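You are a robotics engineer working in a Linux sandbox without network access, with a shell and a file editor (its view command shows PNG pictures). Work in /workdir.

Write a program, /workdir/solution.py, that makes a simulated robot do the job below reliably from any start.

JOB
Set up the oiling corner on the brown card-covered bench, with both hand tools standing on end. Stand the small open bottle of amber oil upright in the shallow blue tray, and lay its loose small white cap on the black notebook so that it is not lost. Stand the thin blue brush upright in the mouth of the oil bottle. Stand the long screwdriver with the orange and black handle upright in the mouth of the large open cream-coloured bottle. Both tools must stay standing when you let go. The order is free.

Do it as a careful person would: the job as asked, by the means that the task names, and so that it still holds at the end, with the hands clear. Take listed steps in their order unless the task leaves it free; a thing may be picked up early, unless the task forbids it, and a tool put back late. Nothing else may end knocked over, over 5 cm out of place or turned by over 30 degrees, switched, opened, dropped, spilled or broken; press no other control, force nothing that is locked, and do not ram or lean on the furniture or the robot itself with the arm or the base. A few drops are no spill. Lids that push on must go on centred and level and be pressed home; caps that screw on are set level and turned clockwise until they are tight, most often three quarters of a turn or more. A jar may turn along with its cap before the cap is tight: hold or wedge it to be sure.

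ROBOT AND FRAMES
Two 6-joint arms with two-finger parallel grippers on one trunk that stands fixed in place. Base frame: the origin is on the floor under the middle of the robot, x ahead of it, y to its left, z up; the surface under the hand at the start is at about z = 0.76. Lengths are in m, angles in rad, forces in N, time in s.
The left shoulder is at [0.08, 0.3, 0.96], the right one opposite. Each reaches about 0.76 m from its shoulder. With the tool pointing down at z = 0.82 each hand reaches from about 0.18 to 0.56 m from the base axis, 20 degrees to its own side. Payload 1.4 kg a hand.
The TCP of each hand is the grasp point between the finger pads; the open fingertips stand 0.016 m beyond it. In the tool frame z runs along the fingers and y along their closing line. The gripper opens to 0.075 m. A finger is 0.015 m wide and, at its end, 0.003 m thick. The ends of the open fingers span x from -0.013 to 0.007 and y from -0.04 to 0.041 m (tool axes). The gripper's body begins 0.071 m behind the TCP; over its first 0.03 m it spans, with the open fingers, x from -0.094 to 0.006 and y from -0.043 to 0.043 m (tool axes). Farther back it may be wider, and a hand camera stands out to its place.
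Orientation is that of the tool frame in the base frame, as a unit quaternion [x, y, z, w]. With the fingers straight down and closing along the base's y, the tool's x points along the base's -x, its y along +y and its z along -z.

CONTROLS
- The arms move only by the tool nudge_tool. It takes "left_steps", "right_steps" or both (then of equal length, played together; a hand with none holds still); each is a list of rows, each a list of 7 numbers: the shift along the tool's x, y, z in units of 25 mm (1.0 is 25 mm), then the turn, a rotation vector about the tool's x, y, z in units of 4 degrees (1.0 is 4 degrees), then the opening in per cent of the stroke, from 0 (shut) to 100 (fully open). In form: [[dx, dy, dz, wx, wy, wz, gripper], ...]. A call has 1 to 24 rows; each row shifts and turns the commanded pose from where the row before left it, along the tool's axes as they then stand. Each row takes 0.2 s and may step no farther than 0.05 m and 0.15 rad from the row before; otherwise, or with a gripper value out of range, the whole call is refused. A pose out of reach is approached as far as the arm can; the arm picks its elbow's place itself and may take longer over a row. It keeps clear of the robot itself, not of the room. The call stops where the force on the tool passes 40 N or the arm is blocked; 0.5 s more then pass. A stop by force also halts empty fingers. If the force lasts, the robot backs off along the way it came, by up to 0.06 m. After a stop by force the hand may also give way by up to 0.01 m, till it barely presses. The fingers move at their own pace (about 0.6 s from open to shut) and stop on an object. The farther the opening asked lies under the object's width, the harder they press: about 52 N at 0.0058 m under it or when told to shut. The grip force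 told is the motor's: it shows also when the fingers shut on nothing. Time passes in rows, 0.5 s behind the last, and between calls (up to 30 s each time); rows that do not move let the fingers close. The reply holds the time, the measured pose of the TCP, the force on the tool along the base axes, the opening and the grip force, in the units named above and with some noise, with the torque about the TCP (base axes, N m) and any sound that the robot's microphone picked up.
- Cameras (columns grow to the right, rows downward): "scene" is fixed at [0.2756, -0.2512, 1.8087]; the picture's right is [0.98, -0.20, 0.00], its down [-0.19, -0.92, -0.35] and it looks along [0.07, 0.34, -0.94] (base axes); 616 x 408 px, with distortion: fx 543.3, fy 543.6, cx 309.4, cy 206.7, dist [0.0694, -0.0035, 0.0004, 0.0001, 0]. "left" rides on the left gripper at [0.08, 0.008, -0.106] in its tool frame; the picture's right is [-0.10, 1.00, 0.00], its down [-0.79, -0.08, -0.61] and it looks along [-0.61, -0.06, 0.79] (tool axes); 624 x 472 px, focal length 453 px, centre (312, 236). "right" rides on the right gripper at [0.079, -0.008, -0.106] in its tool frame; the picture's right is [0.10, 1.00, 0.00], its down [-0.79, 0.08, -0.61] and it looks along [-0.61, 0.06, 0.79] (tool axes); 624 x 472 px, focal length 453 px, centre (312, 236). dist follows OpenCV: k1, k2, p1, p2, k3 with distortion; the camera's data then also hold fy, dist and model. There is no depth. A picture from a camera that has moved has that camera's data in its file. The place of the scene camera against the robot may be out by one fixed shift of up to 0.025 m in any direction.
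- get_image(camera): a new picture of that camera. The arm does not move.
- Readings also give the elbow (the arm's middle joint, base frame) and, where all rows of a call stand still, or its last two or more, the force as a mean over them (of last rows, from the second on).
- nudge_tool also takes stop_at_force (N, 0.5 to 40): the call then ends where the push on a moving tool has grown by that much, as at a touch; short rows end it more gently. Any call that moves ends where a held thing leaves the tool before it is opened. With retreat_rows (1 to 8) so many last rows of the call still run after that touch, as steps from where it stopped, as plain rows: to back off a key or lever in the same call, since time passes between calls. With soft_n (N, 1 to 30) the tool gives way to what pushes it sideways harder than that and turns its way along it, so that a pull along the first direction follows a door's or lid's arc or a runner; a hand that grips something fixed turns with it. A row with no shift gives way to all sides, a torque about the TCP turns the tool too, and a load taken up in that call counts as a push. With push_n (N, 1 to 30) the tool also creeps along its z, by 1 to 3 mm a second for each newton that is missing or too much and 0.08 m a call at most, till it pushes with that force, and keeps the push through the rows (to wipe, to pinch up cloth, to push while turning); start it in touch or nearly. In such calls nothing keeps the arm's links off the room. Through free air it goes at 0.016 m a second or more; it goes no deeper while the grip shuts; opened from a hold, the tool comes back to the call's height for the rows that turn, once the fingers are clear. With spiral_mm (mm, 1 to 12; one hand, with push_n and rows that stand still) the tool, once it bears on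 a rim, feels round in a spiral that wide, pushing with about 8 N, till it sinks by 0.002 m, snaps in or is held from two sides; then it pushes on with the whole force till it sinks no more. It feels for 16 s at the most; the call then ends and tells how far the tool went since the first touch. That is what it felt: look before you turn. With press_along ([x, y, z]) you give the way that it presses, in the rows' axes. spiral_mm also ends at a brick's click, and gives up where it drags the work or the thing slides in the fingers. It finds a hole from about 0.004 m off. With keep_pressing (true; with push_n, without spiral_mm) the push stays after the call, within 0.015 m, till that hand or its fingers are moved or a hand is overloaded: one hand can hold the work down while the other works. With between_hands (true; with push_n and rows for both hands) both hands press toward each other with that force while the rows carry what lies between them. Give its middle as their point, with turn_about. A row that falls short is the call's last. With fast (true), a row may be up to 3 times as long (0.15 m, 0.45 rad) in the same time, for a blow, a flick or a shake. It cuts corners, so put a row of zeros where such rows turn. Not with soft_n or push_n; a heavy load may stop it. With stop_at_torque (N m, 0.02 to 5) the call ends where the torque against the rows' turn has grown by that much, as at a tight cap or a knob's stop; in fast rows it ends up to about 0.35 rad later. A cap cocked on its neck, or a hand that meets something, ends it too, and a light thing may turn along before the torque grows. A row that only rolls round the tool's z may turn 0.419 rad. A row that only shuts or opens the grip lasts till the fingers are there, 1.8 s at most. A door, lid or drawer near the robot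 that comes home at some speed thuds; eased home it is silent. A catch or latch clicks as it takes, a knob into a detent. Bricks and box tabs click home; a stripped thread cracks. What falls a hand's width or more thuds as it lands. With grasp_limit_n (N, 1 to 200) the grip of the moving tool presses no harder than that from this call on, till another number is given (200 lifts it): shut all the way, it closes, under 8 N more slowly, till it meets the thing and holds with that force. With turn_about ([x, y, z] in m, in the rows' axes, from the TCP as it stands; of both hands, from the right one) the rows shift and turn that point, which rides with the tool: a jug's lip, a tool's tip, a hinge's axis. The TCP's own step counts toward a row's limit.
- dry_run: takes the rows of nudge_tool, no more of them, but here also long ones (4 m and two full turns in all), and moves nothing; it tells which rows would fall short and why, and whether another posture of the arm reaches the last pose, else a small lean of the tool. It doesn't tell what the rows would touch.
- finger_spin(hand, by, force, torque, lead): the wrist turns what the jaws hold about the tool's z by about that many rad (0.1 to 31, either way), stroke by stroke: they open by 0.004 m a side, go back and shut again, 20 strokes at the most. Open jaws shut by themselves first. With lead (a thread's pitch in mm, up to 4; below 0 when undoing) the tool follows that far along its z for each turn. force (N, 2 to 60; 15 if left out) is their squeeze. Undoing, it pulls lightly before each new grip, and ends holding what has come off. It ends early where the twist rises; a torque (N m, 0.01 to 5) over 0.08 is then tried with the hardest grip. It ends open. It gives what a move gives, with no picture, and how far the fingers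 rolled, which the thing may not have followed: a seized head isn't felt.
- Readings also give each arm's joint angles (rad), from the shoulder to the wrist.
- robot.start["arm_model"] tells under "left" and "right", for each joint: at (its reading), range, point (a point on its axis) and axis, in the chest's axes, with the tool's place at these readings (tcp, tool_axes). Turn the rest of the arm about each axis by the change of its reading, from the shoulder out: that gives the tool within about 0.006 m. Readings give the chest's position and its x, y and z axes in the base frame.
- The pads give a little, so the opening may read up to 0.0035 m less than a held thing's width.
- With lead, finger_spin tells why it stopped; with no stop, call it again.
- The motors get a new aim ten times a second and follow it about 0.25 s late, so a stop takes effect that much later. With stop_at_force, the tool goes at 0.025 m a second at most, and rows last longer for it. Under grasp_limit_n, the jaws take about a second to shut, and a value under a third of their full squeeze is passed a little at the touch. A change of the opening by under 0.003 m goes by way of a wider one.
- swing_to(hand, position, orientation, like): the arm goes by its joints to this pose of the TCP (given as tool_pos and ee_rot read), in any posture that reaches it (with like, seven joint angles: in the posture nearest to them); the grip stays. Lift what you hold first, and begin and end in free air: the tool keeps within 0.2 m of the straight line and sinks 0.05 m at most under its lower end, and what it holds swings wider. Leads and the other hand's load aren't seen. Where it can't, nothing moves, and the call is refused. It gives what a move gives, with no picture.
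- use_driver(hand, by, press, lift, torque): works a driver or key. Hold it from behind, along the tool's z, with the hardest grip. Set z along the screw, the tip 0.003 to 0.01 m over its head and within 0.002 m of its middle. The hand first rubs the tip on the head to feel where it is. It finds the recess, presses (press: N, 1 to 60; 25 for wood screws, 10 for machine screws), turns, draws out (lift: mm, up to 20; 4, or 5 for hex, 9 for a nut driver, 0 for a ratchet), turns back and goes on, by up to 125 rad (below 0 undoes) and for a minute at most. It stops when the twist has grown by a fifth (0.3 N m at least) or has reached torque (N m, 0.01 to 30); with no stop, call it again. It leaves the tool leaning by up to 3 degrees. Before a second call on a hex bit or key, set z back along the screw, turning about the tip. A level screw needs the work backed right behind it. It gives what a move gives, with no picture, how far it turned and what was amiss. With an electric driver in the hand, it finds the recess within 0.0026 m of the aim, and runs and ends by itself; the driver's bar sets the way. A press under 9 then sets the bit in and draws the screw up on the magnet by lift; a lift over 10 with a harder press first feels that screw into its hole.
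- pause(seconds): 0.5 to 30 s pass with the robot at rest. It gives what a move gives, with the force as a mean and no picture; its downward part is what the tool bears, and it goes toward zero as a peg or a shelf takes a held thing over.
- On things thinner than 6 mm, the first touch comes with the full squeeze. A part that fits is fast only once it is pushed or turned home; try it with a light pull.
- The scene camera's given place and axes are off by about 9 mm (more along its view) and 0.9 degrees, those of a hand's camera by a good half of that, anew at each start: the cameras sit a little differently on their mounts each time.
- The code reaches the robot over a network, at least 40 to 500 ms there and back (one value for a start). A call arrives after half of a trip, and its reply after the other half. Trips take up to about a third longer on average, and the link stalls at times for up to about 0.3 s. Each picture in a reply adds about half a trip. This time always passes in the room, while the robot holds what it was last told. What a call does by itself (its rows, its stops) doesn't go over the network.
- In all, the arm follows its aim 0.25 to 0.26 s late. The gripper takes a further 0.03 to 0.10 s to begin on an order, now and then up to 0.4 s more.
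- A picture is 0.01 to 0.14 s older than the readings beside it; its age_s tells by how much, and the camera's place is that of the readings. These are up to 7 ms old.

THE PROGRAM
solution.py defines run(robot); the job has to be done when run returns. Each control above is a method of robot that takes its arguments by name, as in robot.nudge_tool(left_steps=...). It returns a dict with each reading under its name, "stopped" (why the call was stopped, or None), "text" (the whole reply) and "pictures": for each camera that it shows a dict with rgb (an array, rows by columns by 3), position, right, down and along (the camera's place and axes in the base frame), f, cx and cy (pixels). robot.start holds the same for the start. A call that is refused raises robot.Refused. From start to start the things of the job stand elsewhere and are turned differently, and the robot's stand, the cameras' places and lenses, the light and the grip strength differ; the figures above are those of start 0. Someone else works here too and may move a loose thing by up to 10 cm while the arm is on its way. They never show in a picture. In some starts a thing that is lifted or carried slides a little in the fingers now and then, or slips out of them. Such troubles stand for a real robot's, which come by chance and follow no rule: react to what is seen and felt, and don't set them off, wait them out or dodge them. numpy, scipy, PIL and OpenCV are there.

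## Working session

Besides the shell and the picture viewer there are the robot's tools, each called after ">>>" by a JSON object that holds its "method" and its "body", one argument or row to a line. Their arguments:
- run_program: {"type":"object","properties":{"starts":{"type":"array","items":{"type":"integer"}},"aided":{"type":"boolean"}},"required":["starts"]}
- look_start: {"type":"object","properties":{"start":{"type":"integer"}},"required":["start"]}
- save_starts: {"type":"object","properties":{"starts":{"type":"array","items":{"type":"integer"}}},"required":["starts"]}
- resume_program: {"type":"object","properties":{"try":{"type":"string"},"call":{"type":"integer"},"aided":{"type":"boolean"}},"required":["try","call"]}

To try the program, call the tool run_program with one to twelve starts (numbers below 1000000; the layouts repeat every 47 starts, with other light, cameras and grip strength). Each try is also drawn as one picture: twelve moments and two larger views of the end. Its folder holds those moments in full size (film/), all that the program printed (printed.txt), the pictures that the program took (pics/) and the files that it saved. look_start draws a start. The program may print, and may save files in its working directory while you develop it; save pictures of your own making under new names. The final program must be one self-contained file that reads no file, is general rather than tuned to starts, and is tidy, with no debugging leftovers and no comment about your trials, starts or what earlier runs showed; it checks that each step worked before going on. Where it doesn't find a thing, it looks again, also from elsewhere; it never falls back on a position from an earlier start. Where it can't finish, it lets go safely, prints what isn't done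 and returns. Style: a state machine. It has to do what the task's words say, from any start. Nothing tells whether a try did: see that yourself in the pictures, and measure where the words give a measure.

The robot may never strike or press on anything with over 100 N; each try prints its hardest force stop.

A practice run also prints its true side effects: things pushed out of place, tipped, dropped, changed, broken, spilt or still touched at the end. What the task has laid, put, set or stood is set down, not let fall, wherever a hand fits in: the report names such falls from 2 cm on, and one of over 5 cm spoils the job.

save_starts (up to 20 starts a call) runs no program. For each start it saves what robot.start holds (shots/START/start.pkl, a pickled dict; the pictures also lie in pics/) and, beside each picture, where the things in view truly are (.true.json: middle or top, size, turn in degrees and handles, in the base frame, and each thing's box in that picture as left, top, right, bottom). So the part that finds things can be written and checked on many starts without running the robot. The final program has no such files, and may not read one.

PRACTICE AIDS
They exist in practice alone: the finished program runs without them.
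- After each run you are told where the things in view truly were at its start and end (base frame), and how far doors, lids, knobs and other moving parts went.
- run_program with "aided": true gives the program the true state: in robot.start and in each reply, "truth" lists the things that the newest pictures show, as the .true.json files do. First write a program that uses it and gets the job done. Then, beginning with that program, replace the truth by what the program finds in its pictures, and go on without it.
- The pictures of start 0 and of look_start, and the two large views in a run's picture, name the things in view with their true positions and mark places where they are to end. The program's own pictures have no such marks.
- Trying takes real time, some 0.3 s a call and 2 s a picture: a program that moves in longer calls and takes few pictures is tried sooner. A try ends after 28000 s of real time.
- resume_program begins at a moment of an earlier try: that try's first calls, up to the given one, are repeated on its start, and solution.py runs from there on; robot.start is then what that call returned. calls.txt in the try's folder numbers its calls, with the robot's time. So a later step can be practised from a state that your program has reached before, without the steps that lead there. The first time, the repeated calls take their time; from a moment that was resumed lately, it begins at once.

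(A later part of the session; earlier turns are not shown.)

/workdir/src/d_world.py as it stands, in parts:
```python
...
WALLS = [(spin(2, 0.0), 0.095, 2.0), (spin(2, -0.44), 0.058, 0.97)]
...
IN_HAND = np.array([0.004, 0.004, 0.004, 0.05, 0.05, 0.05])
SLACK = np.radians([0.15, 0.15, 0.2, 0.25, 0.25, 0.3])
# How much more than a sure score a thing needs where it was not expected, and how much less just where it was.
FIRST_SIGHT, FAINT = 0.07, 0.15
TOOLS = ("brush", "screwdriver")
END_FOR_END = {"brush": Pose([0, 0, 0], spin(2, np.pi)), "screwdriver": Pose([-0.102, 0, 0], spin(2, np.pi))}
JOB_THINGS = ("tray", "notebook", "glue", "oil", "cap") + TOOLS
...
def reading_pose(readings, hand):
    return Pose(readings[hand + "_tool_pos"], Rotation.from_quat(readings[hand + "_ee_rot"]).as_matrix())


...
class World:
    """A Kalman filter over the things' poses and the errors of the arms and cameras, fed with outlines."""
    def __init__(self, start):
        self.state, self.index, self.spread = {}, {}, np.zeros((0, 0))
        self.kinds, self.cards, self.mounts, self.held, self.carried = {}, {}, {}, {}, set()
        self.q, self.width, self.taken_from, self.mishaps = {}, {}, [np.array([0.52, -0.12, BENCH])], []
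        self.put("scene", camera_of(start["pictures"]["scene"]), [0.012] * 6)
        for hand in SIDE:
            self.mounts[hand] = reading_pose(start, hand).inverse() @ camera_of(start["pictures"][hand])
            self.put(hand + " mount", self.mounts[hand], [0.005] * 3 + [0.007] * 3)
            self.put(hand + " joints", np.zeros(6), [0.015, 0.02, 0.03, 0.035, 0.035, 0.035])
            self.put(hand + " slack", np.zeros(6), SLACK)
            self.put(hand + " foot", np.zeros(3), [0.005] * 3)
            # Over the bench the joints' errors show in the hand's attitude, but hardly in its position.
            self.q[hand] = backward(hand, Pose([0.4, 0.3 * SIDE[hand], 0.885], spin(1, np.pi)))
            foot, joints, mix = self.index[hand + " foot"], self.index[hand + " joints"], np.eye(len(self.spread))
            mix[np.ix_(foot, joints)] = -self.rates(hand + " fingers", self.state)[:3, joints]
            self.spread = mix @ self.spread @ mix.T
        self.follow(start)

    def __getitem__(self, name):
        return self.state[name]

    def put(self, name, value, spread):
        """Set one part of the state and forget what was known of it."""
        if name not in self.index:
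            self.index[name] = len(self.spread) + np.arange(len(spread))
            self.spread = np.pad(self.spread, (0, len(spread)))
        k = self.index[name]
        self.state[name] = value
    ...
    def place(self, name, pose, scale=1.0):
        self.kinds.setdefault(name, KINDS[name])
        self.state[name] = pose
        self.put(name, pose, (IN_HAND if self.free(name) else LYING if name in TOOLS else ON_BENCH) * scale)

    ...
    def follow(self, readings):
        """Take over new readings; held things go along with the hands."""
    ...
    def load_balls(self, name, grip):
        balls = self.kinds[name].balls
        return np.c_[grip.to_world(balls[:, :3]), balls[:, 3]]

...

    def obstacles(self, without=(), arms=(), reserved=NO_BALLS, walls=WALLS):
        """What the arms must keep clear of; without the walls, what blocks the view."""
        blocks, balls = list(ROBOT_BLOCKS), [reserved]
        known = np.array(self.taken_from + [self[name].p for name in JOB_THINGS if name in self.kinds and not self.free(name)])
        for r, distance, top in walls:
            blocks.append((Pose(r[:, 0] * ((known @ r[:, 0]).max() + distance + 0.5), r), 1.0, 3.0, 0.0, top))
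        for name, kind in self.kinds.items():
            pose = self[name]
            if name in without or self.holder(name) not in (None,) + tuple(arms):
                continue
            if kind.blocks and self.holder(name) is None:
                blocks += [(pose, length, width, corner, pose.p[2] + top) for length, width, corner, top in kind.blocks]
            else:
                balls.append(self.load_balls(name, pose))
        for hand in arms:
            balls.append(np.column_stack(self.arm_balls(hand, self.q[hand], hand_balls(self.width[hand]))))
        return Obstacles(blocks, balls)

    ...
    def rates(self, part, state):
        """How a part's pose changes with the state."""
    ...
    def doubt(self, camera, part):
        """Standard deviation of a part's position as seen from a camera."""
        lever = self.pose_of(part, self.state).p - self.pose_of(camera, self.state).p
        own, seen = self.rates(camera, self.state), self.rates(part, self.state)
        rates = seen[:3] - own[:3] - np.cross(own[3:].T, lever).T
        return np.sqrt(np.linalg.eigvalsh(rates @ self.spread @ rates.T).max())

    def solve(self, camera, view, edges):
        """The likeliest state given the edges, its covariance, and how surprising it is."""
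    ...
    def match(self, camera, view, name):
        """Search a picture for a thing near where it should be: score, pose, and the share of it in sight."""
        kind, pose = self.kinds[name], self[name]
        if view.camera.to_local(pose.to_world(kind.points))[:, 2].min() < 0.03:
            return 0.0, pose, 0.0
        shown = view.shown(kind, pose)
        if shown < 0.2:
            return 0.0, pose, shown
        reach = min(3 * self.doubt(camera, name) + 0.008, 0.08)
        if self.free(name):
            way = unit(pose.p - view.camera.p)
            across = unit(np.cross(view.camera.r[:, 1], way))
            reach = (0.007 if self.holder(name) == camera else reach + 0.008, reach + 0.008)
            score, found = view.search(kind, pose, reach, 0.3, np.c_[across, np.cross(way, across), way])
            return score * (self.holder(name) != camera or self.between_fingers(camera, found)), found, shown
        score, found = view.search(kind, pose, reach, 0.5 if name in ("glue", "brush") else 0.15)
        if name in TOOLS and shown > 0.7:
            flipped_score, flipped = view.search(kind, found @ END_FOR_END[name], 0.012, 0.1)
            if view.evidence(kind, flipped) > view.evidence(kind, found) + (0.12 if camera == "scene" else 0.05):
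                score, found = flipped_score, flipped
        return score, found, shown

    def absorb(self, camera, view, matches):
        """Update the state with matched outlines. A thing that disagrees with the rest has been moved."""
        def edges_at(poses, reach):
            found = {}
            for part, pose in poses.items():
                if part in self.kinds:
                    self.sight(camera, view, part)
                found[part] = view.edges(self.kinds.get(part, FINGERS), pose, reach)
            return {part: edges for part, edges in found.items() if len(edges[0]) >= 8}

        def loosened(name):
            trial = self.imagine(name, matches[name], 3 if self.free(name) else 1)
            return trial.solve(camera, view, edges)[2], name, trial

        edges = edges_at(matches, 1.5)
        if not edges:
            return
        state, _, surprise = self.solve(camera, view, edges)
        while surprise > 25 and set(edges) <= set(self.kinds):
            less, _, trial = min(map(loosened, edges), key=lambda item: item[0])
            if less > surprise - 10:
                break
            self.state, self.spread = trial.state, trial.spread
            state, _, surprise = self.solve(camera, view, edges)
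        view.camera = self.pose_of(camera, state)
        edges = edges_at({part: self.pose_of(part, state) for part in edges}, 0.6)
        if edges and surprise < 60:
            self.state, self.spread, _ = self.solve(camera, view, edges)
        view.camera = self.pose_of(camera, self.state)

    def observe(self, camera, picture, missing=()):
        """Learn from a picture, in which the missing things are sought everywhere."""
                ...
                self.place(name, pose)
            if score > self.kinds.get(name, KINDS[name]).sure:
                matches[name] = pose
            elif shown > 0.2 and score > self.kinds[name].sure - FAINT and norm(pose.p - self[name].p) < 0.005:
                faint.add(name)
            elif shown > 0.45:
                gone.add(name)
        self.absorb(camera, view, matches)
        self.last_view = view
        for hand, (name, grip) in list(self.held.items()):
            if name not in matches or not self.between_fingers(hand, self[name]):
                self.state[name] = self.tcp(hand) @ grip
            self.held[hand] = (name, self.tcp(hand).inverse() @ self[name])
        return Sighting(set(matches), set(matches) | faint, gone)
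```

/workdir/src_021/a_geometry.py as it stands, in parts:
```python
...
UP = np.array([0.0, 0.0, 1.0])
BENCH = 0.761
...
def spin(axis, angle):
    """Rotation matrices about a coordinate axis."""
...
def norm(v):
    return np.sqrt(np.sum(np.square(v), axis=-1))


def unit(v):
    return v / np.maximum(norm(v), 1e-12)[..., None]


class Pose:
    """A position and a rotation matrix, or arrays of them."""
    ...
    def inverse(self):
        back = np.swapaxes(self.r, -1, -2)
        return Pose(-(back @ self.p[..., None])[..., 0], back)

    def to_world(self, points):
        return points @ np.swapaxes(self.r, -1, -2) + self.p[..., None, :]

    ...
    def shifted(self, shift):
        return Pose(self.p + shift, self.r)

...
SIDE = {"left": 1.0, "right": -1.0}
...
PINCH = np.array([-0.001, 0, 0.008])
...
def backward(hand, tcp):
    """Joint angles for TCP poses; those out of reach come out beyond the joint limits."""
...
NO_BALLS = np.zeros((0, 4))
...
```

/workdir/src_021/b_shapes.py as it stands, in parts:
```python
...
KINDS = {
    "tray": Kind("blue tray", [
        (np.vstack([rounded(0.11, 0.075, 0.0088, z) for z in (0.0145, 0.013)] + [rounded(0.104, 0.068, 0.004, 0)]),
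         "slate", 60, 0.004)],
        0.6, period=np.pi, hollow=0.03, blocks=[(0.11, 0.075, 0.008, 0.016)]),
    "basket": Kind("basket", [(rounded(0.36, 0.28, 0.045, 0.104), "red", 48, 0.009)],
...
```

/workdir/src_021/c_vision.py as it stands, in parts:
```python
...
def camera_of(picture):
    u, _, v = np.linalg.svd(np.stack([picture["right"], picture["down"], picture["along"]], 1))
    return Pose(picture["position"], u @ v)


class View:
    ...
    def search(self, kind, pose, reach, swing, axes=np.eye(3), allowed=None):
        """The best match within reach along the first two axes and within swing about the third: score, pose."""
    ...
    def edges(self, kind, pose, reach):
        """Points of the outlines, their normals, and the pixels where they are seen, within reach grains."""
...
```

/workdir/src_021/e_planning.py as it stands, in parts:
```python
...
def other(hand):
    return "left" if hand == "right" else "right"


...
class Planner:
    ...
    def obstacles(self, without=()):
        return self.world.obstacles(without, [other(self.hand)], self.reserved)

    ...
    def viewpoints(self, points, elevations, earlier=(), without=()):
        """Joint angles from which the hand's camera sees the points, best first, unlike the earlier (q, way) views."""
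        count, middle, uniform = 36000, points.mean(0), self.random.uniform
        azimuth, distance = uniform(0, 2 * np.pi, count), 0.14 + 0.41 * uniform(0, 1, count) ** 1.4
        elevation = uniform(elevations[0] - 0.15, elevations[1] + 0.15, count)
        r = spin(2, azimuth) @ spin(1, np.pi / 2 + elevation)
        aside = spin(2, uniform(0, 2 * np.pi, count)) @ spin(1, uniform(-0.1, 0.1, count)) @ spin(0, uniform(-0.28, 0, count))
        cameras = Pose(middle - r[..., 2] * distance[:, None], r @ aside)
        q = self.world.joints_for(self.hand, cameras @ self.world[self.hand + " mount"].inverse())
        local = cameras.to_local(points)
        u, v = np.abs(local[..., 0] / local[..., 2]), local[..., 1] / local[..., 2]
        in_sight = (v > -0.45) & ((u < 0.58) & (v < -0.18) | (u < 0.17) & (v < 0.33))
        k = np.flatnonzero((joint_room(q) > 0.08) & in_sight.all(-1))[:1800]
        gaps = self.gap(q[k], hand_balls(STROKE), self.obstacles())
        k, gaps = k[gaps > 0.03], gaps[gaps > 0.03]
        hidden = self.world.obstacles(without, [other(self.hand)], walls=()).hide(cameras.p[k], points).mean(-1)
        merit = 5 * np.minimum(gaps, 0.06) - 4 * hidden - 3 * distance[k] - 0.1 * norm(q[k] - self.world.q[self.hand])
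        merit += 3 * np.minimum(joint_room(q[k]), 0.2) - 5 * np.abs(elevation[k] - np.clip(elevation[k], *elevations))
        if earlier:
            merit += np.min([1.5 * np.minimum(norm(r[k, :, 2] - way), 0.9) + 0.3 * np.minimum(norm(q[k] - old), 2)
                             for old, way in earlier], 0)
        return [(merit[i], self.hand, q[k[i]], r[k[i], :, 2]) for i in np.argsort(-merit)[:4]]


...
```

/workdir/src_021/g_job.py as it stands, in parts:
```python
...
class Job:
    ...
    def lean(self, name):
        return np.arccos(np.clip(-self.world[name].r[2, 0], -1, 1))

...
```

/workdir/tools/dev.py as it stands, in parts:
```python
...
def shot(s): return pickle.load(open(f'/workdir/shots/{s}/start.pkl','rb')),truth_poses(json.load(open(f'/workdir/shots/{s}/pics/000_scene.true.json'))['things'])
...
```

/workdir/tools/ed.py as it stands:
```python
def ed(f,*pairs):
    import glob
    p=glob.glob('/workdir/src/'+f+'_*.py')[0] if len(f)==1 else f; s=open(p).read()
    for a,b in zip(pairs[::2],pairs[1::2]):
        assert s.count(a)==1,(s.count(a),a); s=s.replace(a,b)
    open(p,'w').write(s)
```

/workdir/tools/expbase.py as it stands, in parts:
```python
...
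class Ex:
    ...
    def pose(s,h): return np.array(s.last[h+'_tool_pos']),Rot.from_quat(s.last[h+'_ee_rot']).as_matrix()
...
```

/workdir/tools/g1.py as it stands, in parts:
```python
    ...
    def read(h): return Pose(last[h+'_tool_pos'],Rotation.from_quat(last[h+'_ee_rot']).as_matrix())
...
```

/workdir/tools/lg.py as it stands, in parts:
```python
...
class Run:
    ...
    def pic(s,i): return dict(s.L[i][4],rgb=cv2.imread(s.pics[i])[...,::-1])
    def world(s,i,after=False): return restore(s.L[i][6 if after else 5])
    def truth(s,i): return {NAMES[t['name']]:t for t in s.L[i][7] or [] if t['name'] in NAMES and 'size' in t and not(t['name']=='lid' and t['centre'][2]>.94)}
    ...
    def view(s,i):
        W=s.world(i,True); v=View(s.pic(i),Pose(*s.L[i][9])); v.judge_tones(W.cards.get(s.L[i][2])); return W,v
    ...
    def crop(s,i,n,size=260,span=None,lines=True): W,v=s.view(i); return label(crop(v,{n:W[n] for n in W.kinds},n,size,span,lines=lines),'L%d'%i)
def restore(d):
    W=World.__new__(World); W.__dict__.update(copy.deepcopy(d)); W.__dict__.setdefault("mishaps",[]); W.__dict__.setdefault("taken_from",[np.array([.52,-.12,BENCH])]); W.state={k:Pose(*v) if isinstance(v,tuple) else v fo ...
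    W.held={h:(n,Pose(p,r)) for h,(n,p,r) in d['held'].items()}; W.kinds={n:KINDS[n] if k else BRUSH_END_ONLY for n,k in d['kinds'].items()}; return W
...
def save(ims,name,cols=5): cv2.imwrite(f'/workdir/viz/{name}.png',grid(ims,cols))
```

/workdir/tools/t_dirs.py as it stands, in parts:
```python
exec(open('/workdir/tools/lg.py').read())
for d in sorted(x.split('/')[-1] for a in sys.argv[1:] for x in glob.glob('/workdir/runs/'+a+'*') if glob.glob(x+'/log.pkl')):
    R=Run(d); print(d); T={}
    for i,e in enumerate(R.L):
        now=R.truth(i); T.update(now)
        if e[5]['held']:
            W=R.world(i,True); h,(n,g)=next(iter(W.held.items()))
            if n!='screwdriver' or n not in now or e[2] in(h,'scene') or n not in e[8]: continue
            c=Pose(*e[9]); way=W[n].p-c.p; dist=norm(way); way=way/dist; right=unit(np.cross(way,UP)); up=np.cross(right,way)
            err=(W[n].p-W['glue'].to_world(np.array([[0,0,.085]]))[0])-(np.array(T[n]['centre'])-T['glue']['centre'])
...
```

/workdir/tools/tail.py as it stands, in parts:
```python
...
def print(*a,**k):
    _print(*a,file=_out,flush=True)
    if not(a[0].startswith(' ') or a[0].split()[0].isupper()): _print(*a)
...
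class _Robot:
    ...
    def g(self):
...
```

```bash
cd /workdir; export OMP_NUM_THREADS=1 OPENBLAS_NUM_THREADS=1; for s in 25 27; do grep -A32 "^CARRY screwdriver" runs/022_start$s/dev.txt | cut -c1-150; done; python tools/t_dirs.py 022_start25 022_start27; cat > /tmp/v6.py <<'EOF'
exec(open('/workdir/tools/lg.py').read())
ims=[]
for d in ('022_start25','022_start27'):
    R=Run(d); c=[s[1] for s in R.S if s[2]=='let_go'][-1]; ks=[i for i,e in enumerate(R.L) if e[2]!='scene' and e[1]<c][-2:]+[i for i,e in enumerate(R.L) if e[2]!='scene' and e[1]>c and 'screwdriver' in e[8]][:2]
    for i in ks: ims.append(R.crop(i,'screwdriver',size=450,span=.10)); print(i,R.truth(i)['screwdriver'])
save(ims,'c1',4)
EOF
python /tmp/v6.py
```

```text
CARRY screwdriver c186 t318 cpu45 width 0.0323 
   L53 c189 r scr+0.86/0.5
ALIGN screwdriver c189 t327 cpu45 width 0.0323 
   L54 c190 s tra+0.94/0.9 not+1.00/1.0 glu+0.81/0.8 oil+0.68/0.7 cap+1.00/1.0 bru+0.82/0.7
   L55 c193 l glu+0.84/0.8 scr+0.96/0.6
   L56 c196 l glu+0.82/0.9 scr+0.94/0.8
      settle 1.5: 4.6 2.2 0.7 strain 4.3 err [ 0.6 -0.1  0.3]
LOWER screwdriver c198 t346 cpu47  
      settle 2.0: 23.1 1.5 strain 3.0 err [-0.5 -0.3  1.4]
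      settle 2.0: 24.2 0.9 strain 2.0 err [ 0.1 -0.4 -0.8]
      settle 2.0: 22.0 1.9 strain 2.1 err [ 0.4 -0.6 -1.8]
      settle 2.0: 21.0 1.3 strain 1.9 err [-0.  -0.7  1.1]
      settle 2.0: 23.9 0.9 strain 1.4 err [-0.6  0.5 -0.3]
   L57 c204 s not+1.00/0.5 glu+0.74/0.5 cap+1.00/0.5
   L58 c205 l glu+0.72/0.7 scr+0.77/0.7
   L59 c208 l glu+0.69/0.6 scr+0.81/0.7
      settle 0.8: 5.9 2.9 0.5 strain 14.6 err [ 0.4  0.2 -0.3]
      settle 1.5: 4.8 3.9 strain 0.9 err [ 0.5 -0.8  3.7]
LET_GO screwdriver c211 t366 cpu48 width 0.0323 
CHOOSE screwdriver c213 t369 cpu48  lean 1.1
   L60 c217 s tra+0.94/0.9 not+0.99/1.0 glu+0.80/0.6 oil+0.69/0.7 cap+1.00/1.0 scr-0.45/0.7 bru+0.83/0.7
FIND screwdriver c217 t380 cpu49  
   L61 c220 r glu+0.87/0.5 scr+0.88/0.7
   L62 c222 r glu+0.80/0.6 scr+0.83/0.6
CHOOSE screwdriver c222 t390 cpu50  lean 13.5
   L63 c224 s tra+0.94/0.9 not+0.99/1.0 glu+0.76/0.6 oil+0.69/0.7 cap+1.00/1.0 scr+0.59/0.7 bru+0.83/0.7
FIND cap c224 t395 cpu51  
CHOOSE cap c224 t395 cpu51  lean 13.1
   L64 c225 s tra+0.94/0.9 not+1.00/1.0 glu+0.76/0.5 oil+0.70/0.7 cap+1.00/1.0 scr+0.60/0.7 bru+0.82/0.7
FIND oil c225 t395 cpu51  
CHOOSE oil c225 t395 cpu51  lean 12.9
   L65 c226 s tra+0.94/0.9 not+0.99/1.0 glu+0.79/0.5 oil+0.69/0.7 cap+1.00/1.0 scr+0.62/0.7 bru+0.82/0.7
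FIND brush c226 t395 cpu52  
CARRY screwdriver c189 t346 cpu52 width 0.0328 
   L53 c192 r scr+0.93/0.5
ALIGN screwdriver c192 t355 cpu52 width 0.0328 
   L54 c193 s tra+0.93/0.9 not+0.94/1.0 glu+0.88/0.8 oil+0.71/0.7 cap+0.91/1.0 bru+0.95/0.6
   L55 c196 l glu+0.90/0.8 scr+0.94/0.6
   L56 c198 l glu+0.73/0.8 oil+0.85/0.7 scr+0.91/0.6 bru+1.00/0.7
      settle 1.5: 3.6 0.6 strain 4.7 err [ 0.1 -0.6  0.2]
LOWER screwdriver c199 t371 cpu54  
      settle 2.0: 23.0 3.0 1.8 strain 11.6 err [ 0.8  0.1 -1.6]
      settle 2.0: 21.2 0.7 strain 12.0 err [-0.   0.2  0.7]
      settle 2.0: 23.5 3.9 0.6 strain 3.0 err [-0.3 -0.2 -0.1]
      settle 2.0: 22.7 1.9 strain 3.0 err [ 0.1 -0.1  1.9]
      settle 2.0: 24.7 1.1 strain 3.6 err [-0.1 -0.5  0.9]
   L57 c207 s tra+0.93/0.9 not+0.84/1.0 glu+0.76/0.4 oil+0.71/0.7 cap+0.90/1.0 bru+0.96/0.6
   L58 c208 l glu+0.77/0.6 oil+0.83/0.7 scr+0.63/0.3 bru+1.00/0.7
   L59 c210 l glu+0.88/0.7 scr+0.82/0.4
      settle 0.8: 2.7 4.7 0.5 strain 9.9 err [ 0.2  0.  -0. ]
      settle 1.5: 5.0 1.8 strain 1.9 err [-0.4  0.3  1.8]
LET_GO screwdriver c213 t390 cpu56 width 0.0328 
CHOOSE screwdriver c215 t394 cpu56  lean 0.4
   L60 c219 s tra+0.93/0.9 not+0.93/1.0 glu+0.77/0.5 oil+0.73/0.7 cap+0.91/1.0 scr-0.57/0.8 bru+0.95/0.6
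FIND screwdriver c219 t405 cpu57  
   L61 c222 r tra~0.52/0.2 glu+0.85/0.6 oil+0.67/0.4 scr+0.91/0.7
   L62 c224 r glu+0.85/0.6 scr+0.76/0.7
CHOOSE screwdriver c224 t416 cpu58  lean 13.6
   L63 c226 s tra+0.93/0.9 not+0.93/1.0 glu+0.88/0.5 oil+0.72/0.7 cap+0.91/1.0 scr+0.59/0.7 bru+0.95/0.6
FIND cap c226 t420 cpu59  
CHOOSE cap c226 t420 cpu59  lean 14.4
   L64 c227 s tra+0.93/0.9 not+0.94/1.0 glu+0.87/0.5 oil+0.71/0.7 cap+0.91/1.0 scr+0.60/0.7 bru+0.96/0.6
FIND oil c227 t420 cpu59  
CHOOSE oil c227 t420 cpu59  lean 14.7
   L65 c228 s tra+0.93/0.9 not+0.93/1.0 glu+0.88/0.5 oil+0.71/0.7 cap+0.91/1.0 scr+0.63/0.7 bru+0.95/0.6
FIND brush c228 t420 cpu60  
022_start25
  L55 l az  -39 el  16 d 0.21 err [7.1 0.8 2.4] right/up/depth [-5.1  3.7  4.1] True gyaw -7.0 lean 3.6 86
  L56 l az  -95 el   5 d 0.26 err [4.9 2.2 2.6] right/up/depth [-4.7  2.4 -2.8] True gyaw -7.0 lean 3.5 86
  L58 l az  -94 el  28 d 0.29 err [3.5 8.5 3.6] right/up/depth [-2.9 -0.9 -9.4] True gyaw -7.0 lean 1.5 88
  L59 l az  -36 el  23 d 0.26 err [3.1 5.4 0.8] right/up/depth [-6.2  0.5 -0.9] True gyaw -7.0 lean 2.6 88
022_start27
  L55 l az  -90 el  14 d 0.40 err [ 2.7 -1.6  0.3] right/up/depth [-2.7  0.7  1.5] True gyaw -111.0 lean 1.1 87
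  L56 l az  -34 el  13 d 0.51 err [ 2.7 -1.4  0.7] right/up/depth [-0.3  1.4  2.8] True gyaw -111.0 lean 1.1 87
  L58 l az  -34 el  25 d 0.55 err [ 2.5 -2.5 -0.9] right/up/depth [0.7 0.6 3.5] True gyaw -111.0 lean 1.2 87
  L59 l az -100 el  22 d 0.41 err [ 4.  -4.  -0.9] right/up/depth [-4.7  0.4  3.3] True gyaw -111.0 lean 1.0 87
58 {'name': 'cross screwdriver', 'centre': [0.587, -0.268, 0.935], 'size': [0.204, 0.034, 0.031], 'yaw': -150.0, 'tilt': 88, 'foot_top_z': [0.833, 1.038], 'handles': [[0.589, -0.267, 0.992]]}
59 {'name': 'cross screwdriver', 'centre': [0.587, -0.268, 0.935], 'size': [0.204, 0.034, 0.031], 'yaw': -151.0, 'tilt': 88, 'foot_top_z': [0.832, 1.038], 'handles': [[0.589, -0.266, 0.991]]}
61 {'name': 'cross screwdriver', 'centre': [0.587, -0.27, 0.929], 'size': [0.204, 0.034, 0.031], 'yaw': -83.0, 'tilt': 75, 'foot_top_z': [0.825, 1.033], 'handles': [[0.585, -0.253, 0.983]]}
62 {'name': 'cross screwdriver', 'centre': [0.587, -0.27, 0.929], 'size': [0.204, 0.034, 0.031], 'yaw': -83.0, 'tilt': 75, 'foot_top_z': [0.825, 1.033], 'handles': [[0.585, -0.253, 0.983]]}
58 {'name': 'cross screwdriver', 'centre': [0.576, -0.262, 0.939], 'size': [0.204, 0.034, 0.031], 'yaw': 135.0, 'tilt': 87, 'foot_top_z': [0.836, 1.041], 'handles': [[0.579, -0.265, 0.995]]}
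59 {'name': 'cross screwdriver', 'centre': [0.576, -0.262, 0.938], 'size': [0.204, 0.034, 0.031], 'yaw': 136.0, 'tilt': 87, 'foot_top_z': [0.835, 1.041], 'handles': [[0.579, -0.265, 0.994]]}
61 {'name': 'cross screwdriver', 'centre': [0.575, -0.262, 0.929], 'size': [0.204, 0.034, 0.031], 'yaw': 166.0, 'tilt': 72, 'foot_top_z': [0.826, 1.032], 'handles': [[0.593, -0.267, 0.982]]}
62 {'name': 'cross screwdriver', 'centre': [0.575, -0.262, 0.929], 'size': [0.204, 0.034, 0.031], 'yaw': 166.0, 'tilt': 72, 'foot_top_z': [0.826, 1.032], 'handles': [[0.593, -0.267, 0.982]]}
```

View /workdir/viz/c1.png

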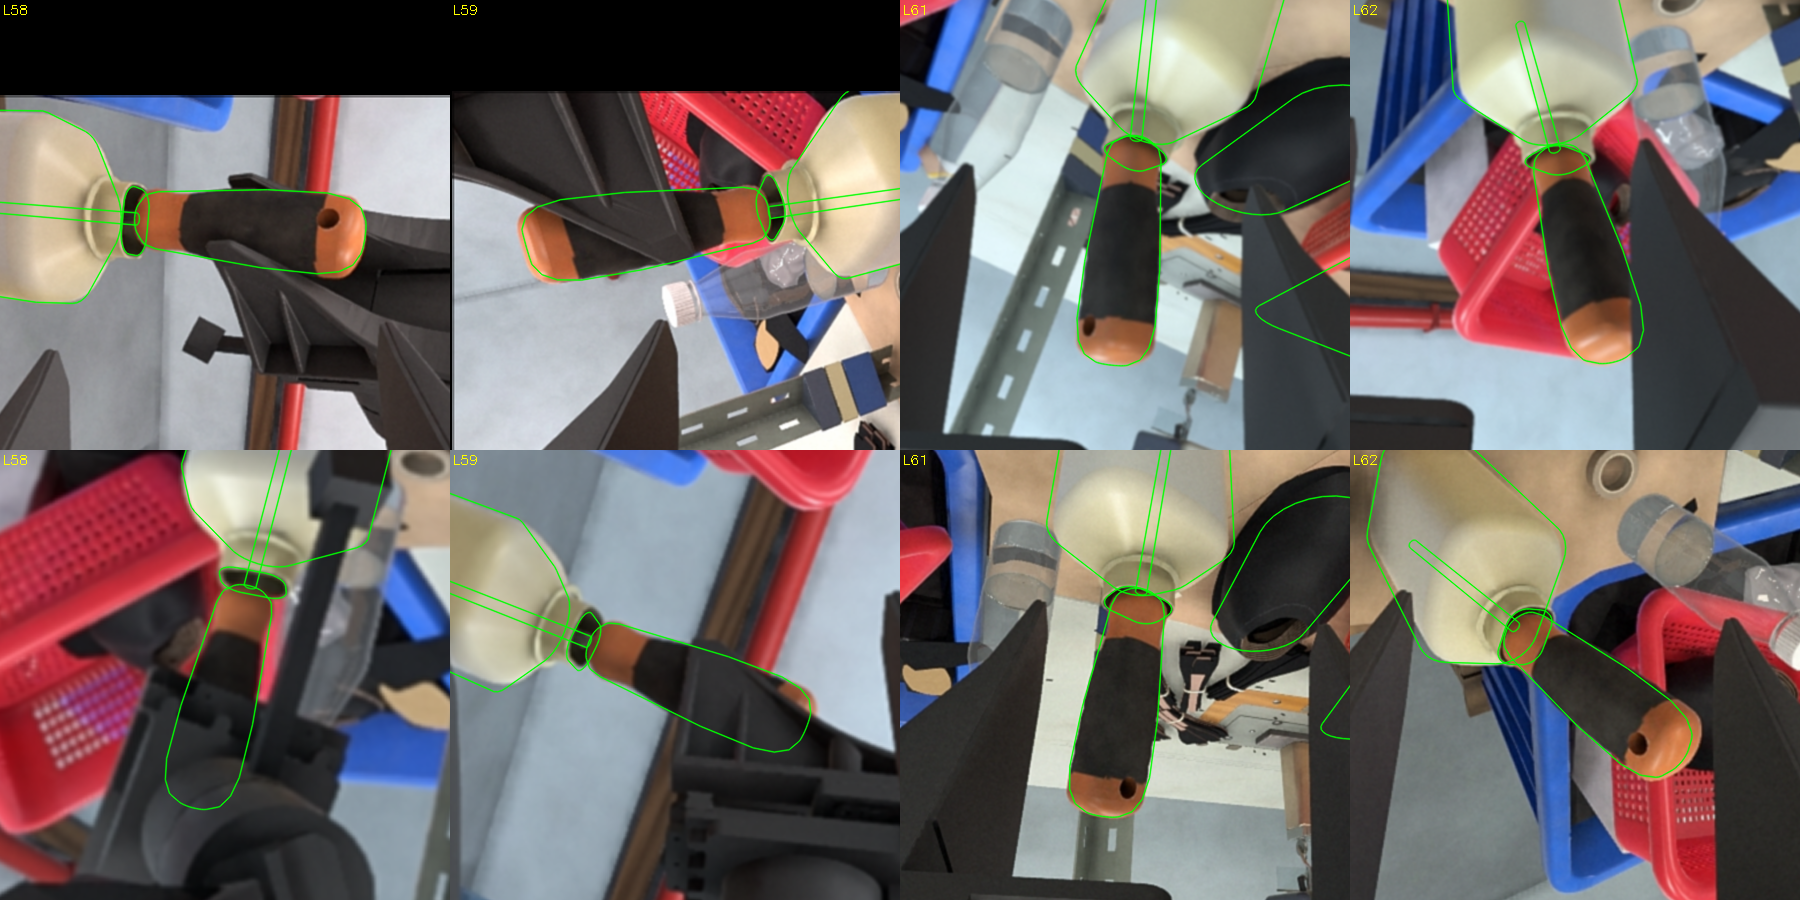

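```bash
cd /workdir; export OMP_NUM_THREADS=1 OPENBLAS_NUM_THREADS=1; cat > tools/t_lean.py <<'EOF'
# the screwdriver at release and afterwards, in hand axes (away from hand, sideways) and the bottle's axes (long, narrow)
exec(open('/workdir/tools/lg.py').read())
for d in sorted(x.split('/')[-1] for a in sys.argv[1:] for x in glob.glob('/workdir/runs/'+a+('' if 'start' in a else '*')) if glob.glob(x+'/log.pkl')):
    R=Run(d)
    for s in R.S:
        if s[2]!='let_go' or s[3]!='screwdriver': continue
        W=restore(s[4]); h,(n,g)=next(iter(W.held.items()))
        if n!='screwdriver' or W[n].r[2,0]>-.7: continue
        T0={};T1=None
        for i,e in enumerate(R.L):
            t=R.truth(i)
            if e[1]<=s[1]:
                T0.update(t)
                if n in t: last=i
            elif n in t and T1 is None: T1=t[n]
        if T1 is None: continue
        tcp=W.tcp(h); a=unit(tcp.r[:,2]*[1,1,0]); b=np.cross(UP,a); H=np.array([a,b]); G=spin(2,np.radians(T0['glue']['yaw'])).T[:2]
        moved=W[n].p-R.world(last,True)[n].p; c0=np.array(T0[n]['centre'])+moved-T0['glue']['centre']; c1=np.array(T1['centre'])-T0['glue']['centre']
        ax=lambda t:np.array(t['handles'][0])-t['centre']; lean=lambda t,M:np.degrees(np.arcsin(M@unit(ax(t)))).round().astype(int)
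        off=W[n].p-W['glue'].to_world(np.array([[0,0,.171]]))[0]; I=lambda v:np.round(v*1e3).astype(int)
        print(d[:3],d[9:].rjust(2),'hand/long %3.0f'%np.degrees(np.arccos(abs(G[0]@a))),'est',I(H@off),'z%4.1f'%(off[2]*1e3),'| true',I(H@c0),'z%d'%round(c0[2]*1e3),'lean',lean(T0[n],H),'-> ',I(H@c1),'z%d'%round(c1[2]*1e3),'lean hand',lean(T1,H),'bottle',lean(T1,G),'tilt',abs(T1['tilt']-90),'gripz %.0f'%(g.inverse().to_world(PINCH[None])[0][0]*1e3),'up' if tcp.r[2,0]>0 else 'dn',flush=True)
EOF
python tools/t_lean.py 016 017 018 021 022
```

```text
016  1 hand/long  67 est [1 0] z 1.6 | true [-3  2] z86 lean [4 0] ->  [-3  0] z82 lean hand [ 4 -3] bottle [-4 -2] tilt 3 gripz -49 dn
016 12 hand/long  45 est [2 1] z 0.7 | true [-2  2] z85 lean [ 3 -1] ->  [-2  4] z83 lean hand [ -7 -11] bottle [-2 13] tilt 6 gripz -55 dn
016  9 hand/long  17 est [ 0 -1] z-0.0 | true [-5 -6] z88 lean [3 0] ->  [-5 -3] z84 lean hand [11 10] bottle [ -7 -12] tilt 9 gripz -55 dn
017 11 hand/long  13 est [0 0] z-1.3 | true [-4 -2] z84 lean [2 0] ->  [-4  0] z84 lean hand [3 1] bottle [3 1] tilt 2 gripz -50 dn
017 14 hand/long  57 est [-1 -1] z 3.2 | true [-4  2] z88 lean [ 2 -1] ->  [-2  2] z82 lean hand [-8 -8] bottle [  3 -11] tilt 9 gripz -50 dn
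017 17 hand/long  16 est [3 1] z 4.4 | true [ 2 -2] z95 lean [5 1] ->  [1 0] z84 lean hand [-10   0] bottle [10 -3] tilt 11 gripz -57 dn
017 23 hand/long  29 est [ 0 -1] z 1.8 | true [-4 -1] z88 lean [2 2] ->  [-1 -2] z83 lean hand [-8  7] bottle [  4 -10] tilt 10 gripz -51 dn
017  3 hand/long  36 est [ 1 -1] z-0.1 | true [-4 -3] z85 lean [ 4 -1] ->  [-5 -3] z84 lean hand [13 12] bottle [ 4 17] tilt 9 gripz -50 dn
017  9 hand/long  46 est [ 0 -1] z-0.4 | true [-5  0] z85 lean [5 0] ->  [-4  1] z84 lean hand [ 3 -1] bottle [-2 -2] tilt 2 gripz -55 dn
018 10 hand/long  49 est [1 1] z 0.5 | true [-3  1] z86 lean [ 4 -1] ->  [-2  3] z84 lean hand [-1 -8] bottle [-5  6] tilt 0 gripz -52 dn
018 13 hand/long  38 est [0 2] z 0.4 | true [-2  0] z85 lean [ 3 -1] ->  [-2  1] z84 lean hand [ 3 -1] bottle [-3 -1] tilt 3 gripz -51 up
018 18 hand/long  57 est [1 2] z 1.2 | true [-2  1] z86 lean [ 4 -1] ->  [-2  1] z81 lean hand [-8 -8] bottle [-2 12] tilt 11 gripz -54 dn
018  4 hand/long  83 est [ 1 -1] z 0.5 | true [-2  2] z84 lean [3 0] ->  [-3  0] z82 lean hand [-1 -3] bottle [-3  1] tilt 2 gripz -50 dn
018  5 hand/long  78 est [2 1] z-2.0 | true [-1  1] z84 lean [4 1] ->  [-2  1] z82 lean hand [ -6 -10] bottle [-8  8] tilt 5 gripz -51 dn
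018  7 hand/long  35 est [ 2 -1] z 4.0 | true [-1 -1] z89 lean [2 2] ->  [ 0 -3] z83 lean hand [-7 11] bottle [ 1 13] tilt 7 gripz -53 dn
021 13 hand/long  43 est [-1  2] z 1.4 | true [-3  0] z85 lean [3 1] ->  [-2  1] z84 lean hand [-2 -1] bottle [0 2] tilt 2 gripz -50 up
021 16 hand/long  46 est [0 2] z 3.3 | true [-7 -6] z85 lean [5 1] ->  [-5 -5] z84 lean hand [ 1 12] bottle [9 8] tilt 1 gripz -47 up
021  2 hand/long  68 est [0 0] z-0.2 | true [-4  1] z86 lean [4 0] ->  [-3  0] z82 lean hand [3 0] bottle [-1 -3] tilt 3 gripz -56 dn
021  5 hand/long  52 est [-1 -1] z-0.6 | true [-6  0] z85 lean [ 2 -1] ->  [-6 -2] z84 lean hand [14 11] bottle [  1 -18] tilt 11 gripz -45 dn
021  6 hand/long  25 est [0 2] z-0.6 | true [-3  1] z85 lean [ 3 -1] ->  [-1 -3] z83 lean hand [-5 12] bottle [  0 -13] tilt 6 gripz -50 dn
021  8 hand/long  52 est [1 0] z 3.1 | true [-2 -4] z86 lean [2 0] ->  [-1 -3] z82 lean hand [-9  9] bottle [ 2 12] tilt 9 gripz -49 dn
022 15 hand/long  12 est [0 2] z 2.2 | true [-2  4] z85 lean [4 0] ->  [-2  1] z84 lean hand [-7 -8] bottle [-9 -7] tilt 6 gripz -53 dn
022 19 hand/long  41 est [0 2] z 0.3 | true [-3  0] z85 lean [ 4 -1] ->  [-1  1] z83 lean hand [-4 -5] bottle [0 6] tilt 4 gripz -49 up
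022 20 hand/long  38 est [ 0 -1] z 0.2 | true [-4 -1] z87 lean [3 2] ->  [-4 -3] z84 lean hand [2 4] bottle [4 1] tilt 2 gripz -53 dn
022 21 hand/long   1 est [0 0] z-0.8 | true [-3 -1] z85 lean [ 3 -1] ->  [-3  0] z84 lean hand [ 4 -1] bottle [-4  1] tilt 3 gripz -53 dn
022 22 hand/long  59 est [1 0] z-1.4 | true [-2 -2] z83 lean [4 1] ->  [-2 -2] z84 lean hand [4 2] bottle [-1 -4] tilt 3 gripz -53 dn
022 24 hand/long  82 est [ 0 -1] z-0.7 | true [-3 -1] z84 lean [3 1] ->  [-3  0] z82 lean hand [2 0] bottle [ 0 -2] tilt 1 gripz -53 dn
022 25 hand/long  56 est [ 0 -1] z 1.7 | true [-5 -2] z87 lean [3 0] ->  [-4 -2] z83 lean hand [12 13] bottle [-4 17] tilt 15 gripz -50 dn
022 26 hand/long  27 est [0 0] z 0.2 | true [-2 -1] z84 lean [ 3 -1] ->  [-1 -1] z84 lean hand [1 1] bottle [ 0 -1] tilt 0 gripz -49 up
022 27 hand/long  67 est [-1  0] z-0.2 | true [-6  0] z87 lean [4 0] ->  [-5 -2] z83 lean hand [17  9] bottle [-2 19] tilt 18 gripz -55 dn
```

```bash
cd /workdir; export OMP_NUM_THREADS=1 OPENBLAS_NUM_THREADS=1; cat > /tmp/v7.py <<'EOF'
exec(open('/workdir/tools/lg.py').read())
for d in ('022_start15','022_start19','022_start25','022_start27','022_start28','017_start3','021_start5'):
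    R=Run(d)
    for h in SIDE:
        out=[]
        for i in list(range(1,13))+[20,30,40,50]:
            W=R.world(i,True); W.q={k:backward(k,Pose([.4,0.,.885],spin(1,np.pi))) for k in SIDE}
            out.append('%4.1f'%(1e3*np.median([W.doubt(h+' fingers',n) for n in JOB_THINGS if n in W.kinds])))
        print(d[9:],h[0],' '.join(out))
EOF
python /tmp/v7.py
```

```text
15 l 15.1  4.4  3.2  3.0  2.4  2.3  2.3  2.3  2.3  2.3  2.3  2.2  2.7  1.6  1.7  1.7
15 r 14.9 14.9 14.8 14.8 14.8 14.8  5.2  3.8  3.1  3.2  2.7  2.7  2.7  2.5  1.6  2.5
19 l 15.0  7.2  4.6  4.3  3.8  3.0  3.0  3.0  3.0  3.0  2.9  2.9  2.7  2.6  2.6  2.4
19 r 14.6 14.2 14.1 14.0 14.0 14.0  9.7  5.4  4.3  2.5  2.5  2.5  2.4  2.1  1.8  1.5
25 l 14.9  5.0  2.9  2.5  2.3  2.2  2.2  2.2  2.1  2.0  2.0  2.0  1.8  1.8  1.7  1.8
25 r 14.9 14.3 14.1 14.1 14.1 14.1  5.5  4.8  2.6  3.0  2.2  2.2  2.4  2.2  1.6  1.9
27 l 15.3  5.7  3.4  3.0  2.8  2.6  2.6  2.6  2.6  2.6  2.6  2.6  2.1  2.1  1.9  1.6
27 r 14.5 14.2 14.0 14.0 14.0 14.0  5.4  4.4  3.1  1.9  2.1  2.1  2.3  2.3  1.6  1.8
28 l 14.0 12.0  5.9  3.1  3.4  3.6  3.6  3.5  3.5  3.5  3.4  3.5  2.8  2.2  2.3  2.5
28 r 14.0 14.0 13.6 13.5 13.5 13.5  5.3  3.9  2.4  2.4  1.8  2.4  2.5  3.0  2.9  2.5
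3 l 15.9  9.7  8.5  6.0  3.2  3.4  3.2  3.1  3.1  3.1  3.0  3.0  3.0  2.1  1.7  1.7
3 r 15.2 15.1 15.1 14.7 14.3 14.1  6.0  4.4  2.7  2.5  2.1  2.0  2.9  2.5  1.6  2.2
5 l 16.3  3.8  3.3  2.7  3.0  2.1  2.1  2.1  2.1  2.1  2.0  2.0  2.2  2.1  1.7  1.7
5 r 14.5 14.0 14.0 14.0 14.0 14.0  4.6  3.1  3.4  2.5  2.2  2.2  2.2  2.5  2.9  2.7
```

```bash
cd /workdir/tools; python - <<'EOF'
from ed import ed
ed('d','''        self.state, self.index, self.spread = {}, {}, np.zeros((0, 0))
        self.kinds, self.cards, self.mounts, self.held, self.carried = {}, {}, {}, {}, set()
        self.q, self.width, self.taken_from, self.mishaps = {}, {}, [np.array([0.52, -0.12, BENCH])], []
        self.put("scene", camera_of(start["pictures"]["scene"]), [0.012] * 6)
        for hand in SIDE:
            self.mounts[hand] = reading_pose(start, hand).inverse() @ camera_of(start["pictures"][hand])
            self.put(hand + " mount", self.mounts[hand], [0.005] * 3 + [0.007] * 3)
''','''        self.state, self.index, self.spread = {"scene": camera_of(start["pictures"]["scene"])}, {}, np.zeros((0, 0))
        self.mounts = {hand: reading_pose(start, hand).inverse() @ camera_of(start["pictures"][hand]) for hand in SIDE}
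        self.kinds, self.cards, self.held, self.carried = {}, {}, {}, set()
        self.q, self.width, self.taken_from, self.mishaps = {}, {}, [np.array([0.52, -0.12, BENCH])], []
        self.follow(start)
        self.unlearn()

    def unlearn(self):
        """Go back to knowing only roughly where the things are and what errors the arms and cameras have."""
        self.margins = dict.fromkeys(SIDE, WIDEST_MARGIN)
        self.put("scene", self["scene"], [0.014] * 6)
        for name in self.kinds:
            self.place(name, self[name])
        for hand in SIDE:
            self.put(hand + " mount", self.mounts[hand], [0.005] * 3 + [0.007] * 3)
''','''            self.q[hand] = backward(hand, Pose([0.4, 0.3 * SIDE[hand], 0.885], spin(1, np.pi)))
            foot, joints, mix = self.index[hand + " foot"], self.index[hand + " joints"], np.eye(len(self.spread))
            mix[np.ix_(foot, joints)] = -self.rates(hand + " fingers", self.state)[:3, joints]
            self.spread = mix @ self.spread @ mix.T
        self.follow(start)
''','''            foot, joints, mix = self.index[hand + " foot"], self.index[hand + " joints"], np.eye(len(self.spread))
            mix[np.ix_(foot, joints)] = -self.over_bench(hand, 0.3).rates(hand + " fingers", self.state)[:3, joints]
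            self.spread = mix @ self.spread @ mix.T

    def over_bench(self, hand, aside):
        """A copy of the world with a hand pointing down just over the bench."""
        trial = copy.copy(self)
        trial.q = {hand: backward(hand, Pose([0.4, aside * SIDE[hand], 0.885], spin(1, np.pi)))}
        return trial

    def unsure(self, camera):
        """Whether this is the camera of a hand whose errors are not well known yet."""
        return self.margins.get(camera, 0) > 0.004
''','''SLACK = np.radians([0.15, 0.15, 0.2, 0.25, 0.25, 0.3])
''','''SLACK = np.radians([0.15, 0.15, 0.2, 0.25, 0.25, 0.3])
# How much further than usual a hand keeps from things while nothing is known of its errors.
WIDEST_MARGIN = 0.05
''','''    def obstacles(self, without=(), arms=(), reserved=NO_BALLS, walls=WALLS):''',
'''    def obstacles(self, without=(), arms=(), reserved=NO_BALLS, walls=WALLS, margin=0.0):''',
'''            blocks.append((Pose(r[:, 0] * ((known @ r[:, 0]).max() + distance + 0.5), r), 1.0, 3.0, 0.0, top))
''','''            middle = r[:, 0] * ((known @ r[:, 0]).max() + distance - margin / 2 + 0.5)
            blocks.append((Pose(middle, r), 1.0, 3.0, 0.0, top + margin / 2))
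''','''                blocks += [(pose, length, width, corner, pose.p[2] + top) for length, width, corner, top in kind.blocks]
            else:
                balls.append(self.load_balls(name, pose))
''','''                blocks += [(pose, length + 2 * margin, width + 2 * margin, corner + margin, pose.p[2] + top + margin / 2)
                           for length, width, corner, top in kind.blocks]
            else:
                balls.append(self.load_balls(name, pose) + [0, 0, 0, margin])
''','''        score, found = view.search(kind, pose, reach, 0.5 if name in ("glue", "brush") else 0.15)
        if name in TOOLS and shown > 0.7:
''','''        heights = self.margins[camera] * np.array([0, -0.25, 0.25, -0.5, 0.5]) if self.unsure(camera) else [0.0]
        score, found = max((view.search(kind, pose.shifted(UP * height), reach, 0.5 if name in ("glue", "brush") else 0.15)
                            for height in heights), key=lambda item: item[0])
        if name in TOOLS and shown > 0.7 and not self.unsure(camera):
''','''        """Update the state with matched outlines. A thing that disagrees with the rest has been moved."""''',
'''        """Update the state with matched outlines. A thing that disagrees with the rest has been moved; if the camera
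        is unsure itself, the thing is rather taken to be mismatched and left out."""''',
'''        while surprise > 25 and set(edges) <= set(self.kinds):
            less, _, trial = min(map(loosened, edges), key=lambda item: item[0])
            if less > surprise - 10:
                break
            self.state, self.spread = trial.state, trial.spread
            state, _, surprise = self.solve(camera, view, edges)
''','''        while surprise > 25 and set(edges) <= set(self.kinds):
            less, name, trial = min(map(loosened, edges), key=lambda item: item[0])
            if less > surprise - 10:
                break
            if not self.unsure(camera):
                self.state, self.spread = trial.state, trial.spread
            elif len(edges) > 1:
                del edges[name]
            else:
                return
            state, _, surprise = self.solve(camera, view, edges)
''','''        self.last_view = view
''','''        self.last_view = view
        if camera in SIDE and matches:
            trial = self.over_bench(camera, 0.0)
            doubt = np.median([trial.doubt(camera + " fingers", name) for name in self.kinds])
            self.margins[camera] = np.clip(7 * (doubt - 0.0037), 0, WIDEST_MARGIN)
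''')
ed('e','''        return self.world.obstacles(without, [other(self.hand)], self.reserved)''',
'''        return self.world.obstacles(without, [other(self.hand)], self.reserved, margin=self.world.margins[self.hand])''',
'''        azimuth, distance = uniform(0, 2 * np.pi, count), 0.14 + 0.41 * uniform(0, 1, count) ** 1.4
''','''        nearest = 0.14 + 3 * self.world.margins[self.hand]
        azimuth, distance = uniform(0, 2 * np.pi, count), nearest + (0.55 - nearest) * uniform(0, 1, count) ** 1.4
''')
EOF
sed -i 's/W.__dict__.setdefault("mishaps",\[\]);/W.__dict__.setdefault("mishaps",[]); W.__dict__.setdefault("margins",dict(left=0,right=0));/' lg.py
cat > t_replay.py <<'EOF'
# replays the looks of a run up to the end of the survey with the current source; prints errors against the truth
exec(open('/workdir/tools/lg.py').read())
for r in sorted(x.split('/')[-1] for a in sys.argv[1:] for x in glob.glob('/workdir/runs/'+a+('' if 'start' in a else '*')) if glob.glob(x+'/log.pkl')):
    R=Run(r); s=int(R.d.split('start')[-1])
    if s>38: continue
    st,T=shot(s); W=World(st); t0=time.time(); end=[e[1] for e in R.S if e[2]=='plan'][0]; pl=[]
    for h in SIDE: W.view(h,st['pictures'][h])
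    for i,e in enumerate(R.L):
        if e[1]>end: break
        W.q,W.width=dict(e[5]['q']),dict(e[5]['width']); seen=W.observe(e[2],R.pic(i),[n for n in KINDS if n not in W.kinds] if e[2]=='scene' else [])
        if e[2]!='scene': pl.append('%d:%.0f'%(len(seen.measured),W.margins[e[2]]*1e3))
    d=np.array([(W[n].p-T[n].p)[:2] for n in JOB_THINGS if n in W.kinds])*1e3
    print(r,' '.join(pl),'| mean',d.mean(0).round(),'off',norm(d-d.mean(0)).round().astype(int),'%.0fs'%(time.time()-t0),flush=True)
EOF
cd ..; export OMP_NUM_THREADS=1 OPENBLAS_NUM_THREADS=1; (python tools/t_replay.py 022 > /tmp/a.txt 2>&1 & python tools/t_replay.py 017 021 > /tmp/b.txt 2>&1; wait); cat /tmp/a.txt /tmp/b.txt
```

```text
022_start15 2:7 2:0 2:0 4:0 3:0 3:15 1:5 2:0 1:0 3:0 | mean [-10.   1.] off [0 2 1 3 1 1 2] 8s
022_start19 1:27 2:9 3:5 4:2 2:0 2:14 3:8 3:0 3:0 3:0 | mean [ 4. -8.] off [1 3 2 2 0 0 2] 14s
022_start20 4:12 3:0 4:0 3:0 1:0 2:17 7:5 4:0 1:0 3:0 | mean [-0.  3.] off [1 2 1 2 2 2 1] 13s
022_start21 4:0 4:0 3:0 2:0 2:0 3:15 4:6 5:0 4:0 2:0 | mean [-2. -7.] off [1 3 2 2 1 1 2] 10s
022_start22 3:15 4:6 4:0 4:0 1:0 3:6 6:0 4:0 3:0 2:0 | mean [2. 5.] off [1 2 2 2 1 1 0] 12s
022_start24 2:2 5:0 3:0 3:0 3:0 3:11 4:0 1:0 4:0 3:0 | mean [6. 0.] off [0 3 3 3 2 2 1] 10s
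022_start25 4:11 3:0 5:0 5:0 1:0 2:17 4:10 5:0 4:0 4:0 | mean [4. 3.] off [1 4 2 3 1 1 1] 10s
022_start26 2:24 5:0 3:0 6:0 1:0 1:10 3:0 2:0 1:0 2:0 | mean [-8. -7.] off [ 1 12  4  4  3  6  3] 13s
022_start27 2:15 2:3 3:0 3:0 1:0 3:14 3:5 3:0 5:0 3:0 | mean [-4.  6.] off [1 2 1 1 1 2 3] 11s
022_start28 2:3 3:0 3:0 1:0 1:0 4:11 2:4 3:0 4:0 4:0 | mean [ 2. -4.] off [1 1 1 3 1 0 3] 14s
017_start11 5:12 3:5 4:3 4:0 3:0 1:19 3:6 3:0 1:0 3:0 | mean [ 1. -6.] off [0 5 1 3 1 0 1] 11s
017_start14 2:0 3:0 4:0 3:0 3:0 2:18 4:5 4:0 2:0 1:0 | mean [-6. -4.] off [1 2 3 2 1 1 1] 11s
017_start17 2:3 5:0 4:0 3:0 1:0 1:23 5:18 3:1 2:0 2:0 | mean [-8. -9.] off [0 2 2 2 2 1 1] 10s
017_start23 2:4 3:0 4:0 3:0 1:0 3:10 5:0 5:0 1:0 2:0 | mean [6. 3.] off [1 4 1 2 1 1 1] 10s
017_start3 1:8 3:0 2:0 3:0 1:0 2:13 5:5 3:0 1:0 4:0 | mean [-12.   3.] off [1 2 2 2 1 1 2] 9s
017_start9 3:15 3:4 3:3 3:0 2:0 3:16 3:0 2:0 5:0 3:0 | mean [ 4. -6.] off [0 3 1 2 3 2 2] 9s
021_start13 2:0 2:0 3:0 2:0 3:0 3:11 3:4 3:0 4:0 4:0 | mean [-6. -1.] off [0 3 2 3 2 0 2] 10s
021_start16 3:50 2:21 2:0 5:0 2:0 1:17 9:3 3:0 2:0 5:0 | mean [ 7. -9.] off [1 5 2 4 1 0 2] 12s
021_start2 1:17 2:6 2:0 5:0 2:0 1:6 3:0 2:0 1:0 2:0 | mean [ 9. -2.] off [2 5 1 2 3 3 3] 13s
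021_start5 2:2 3:0 1:0 3:0 2:0 1:6 3:0 1:0 4:0 3:0 | mean [  8. -10.] off [0 1 2 2 0 1 3] 13s
021_start6 3:11 3:5 3:0 3:0 5:0 3:0 3:0 3:0 1:0 4:0 | mean [-1.  2.] off [2 4 1 3 1 1 3] 14s
021_start8 4:0 5:0 4:0 4:0 2:0 3:14 3:4 3:3 3:0 5:0 | mean [ 1. -2.] off [1 4 2 2 2 1 2] 18s
```

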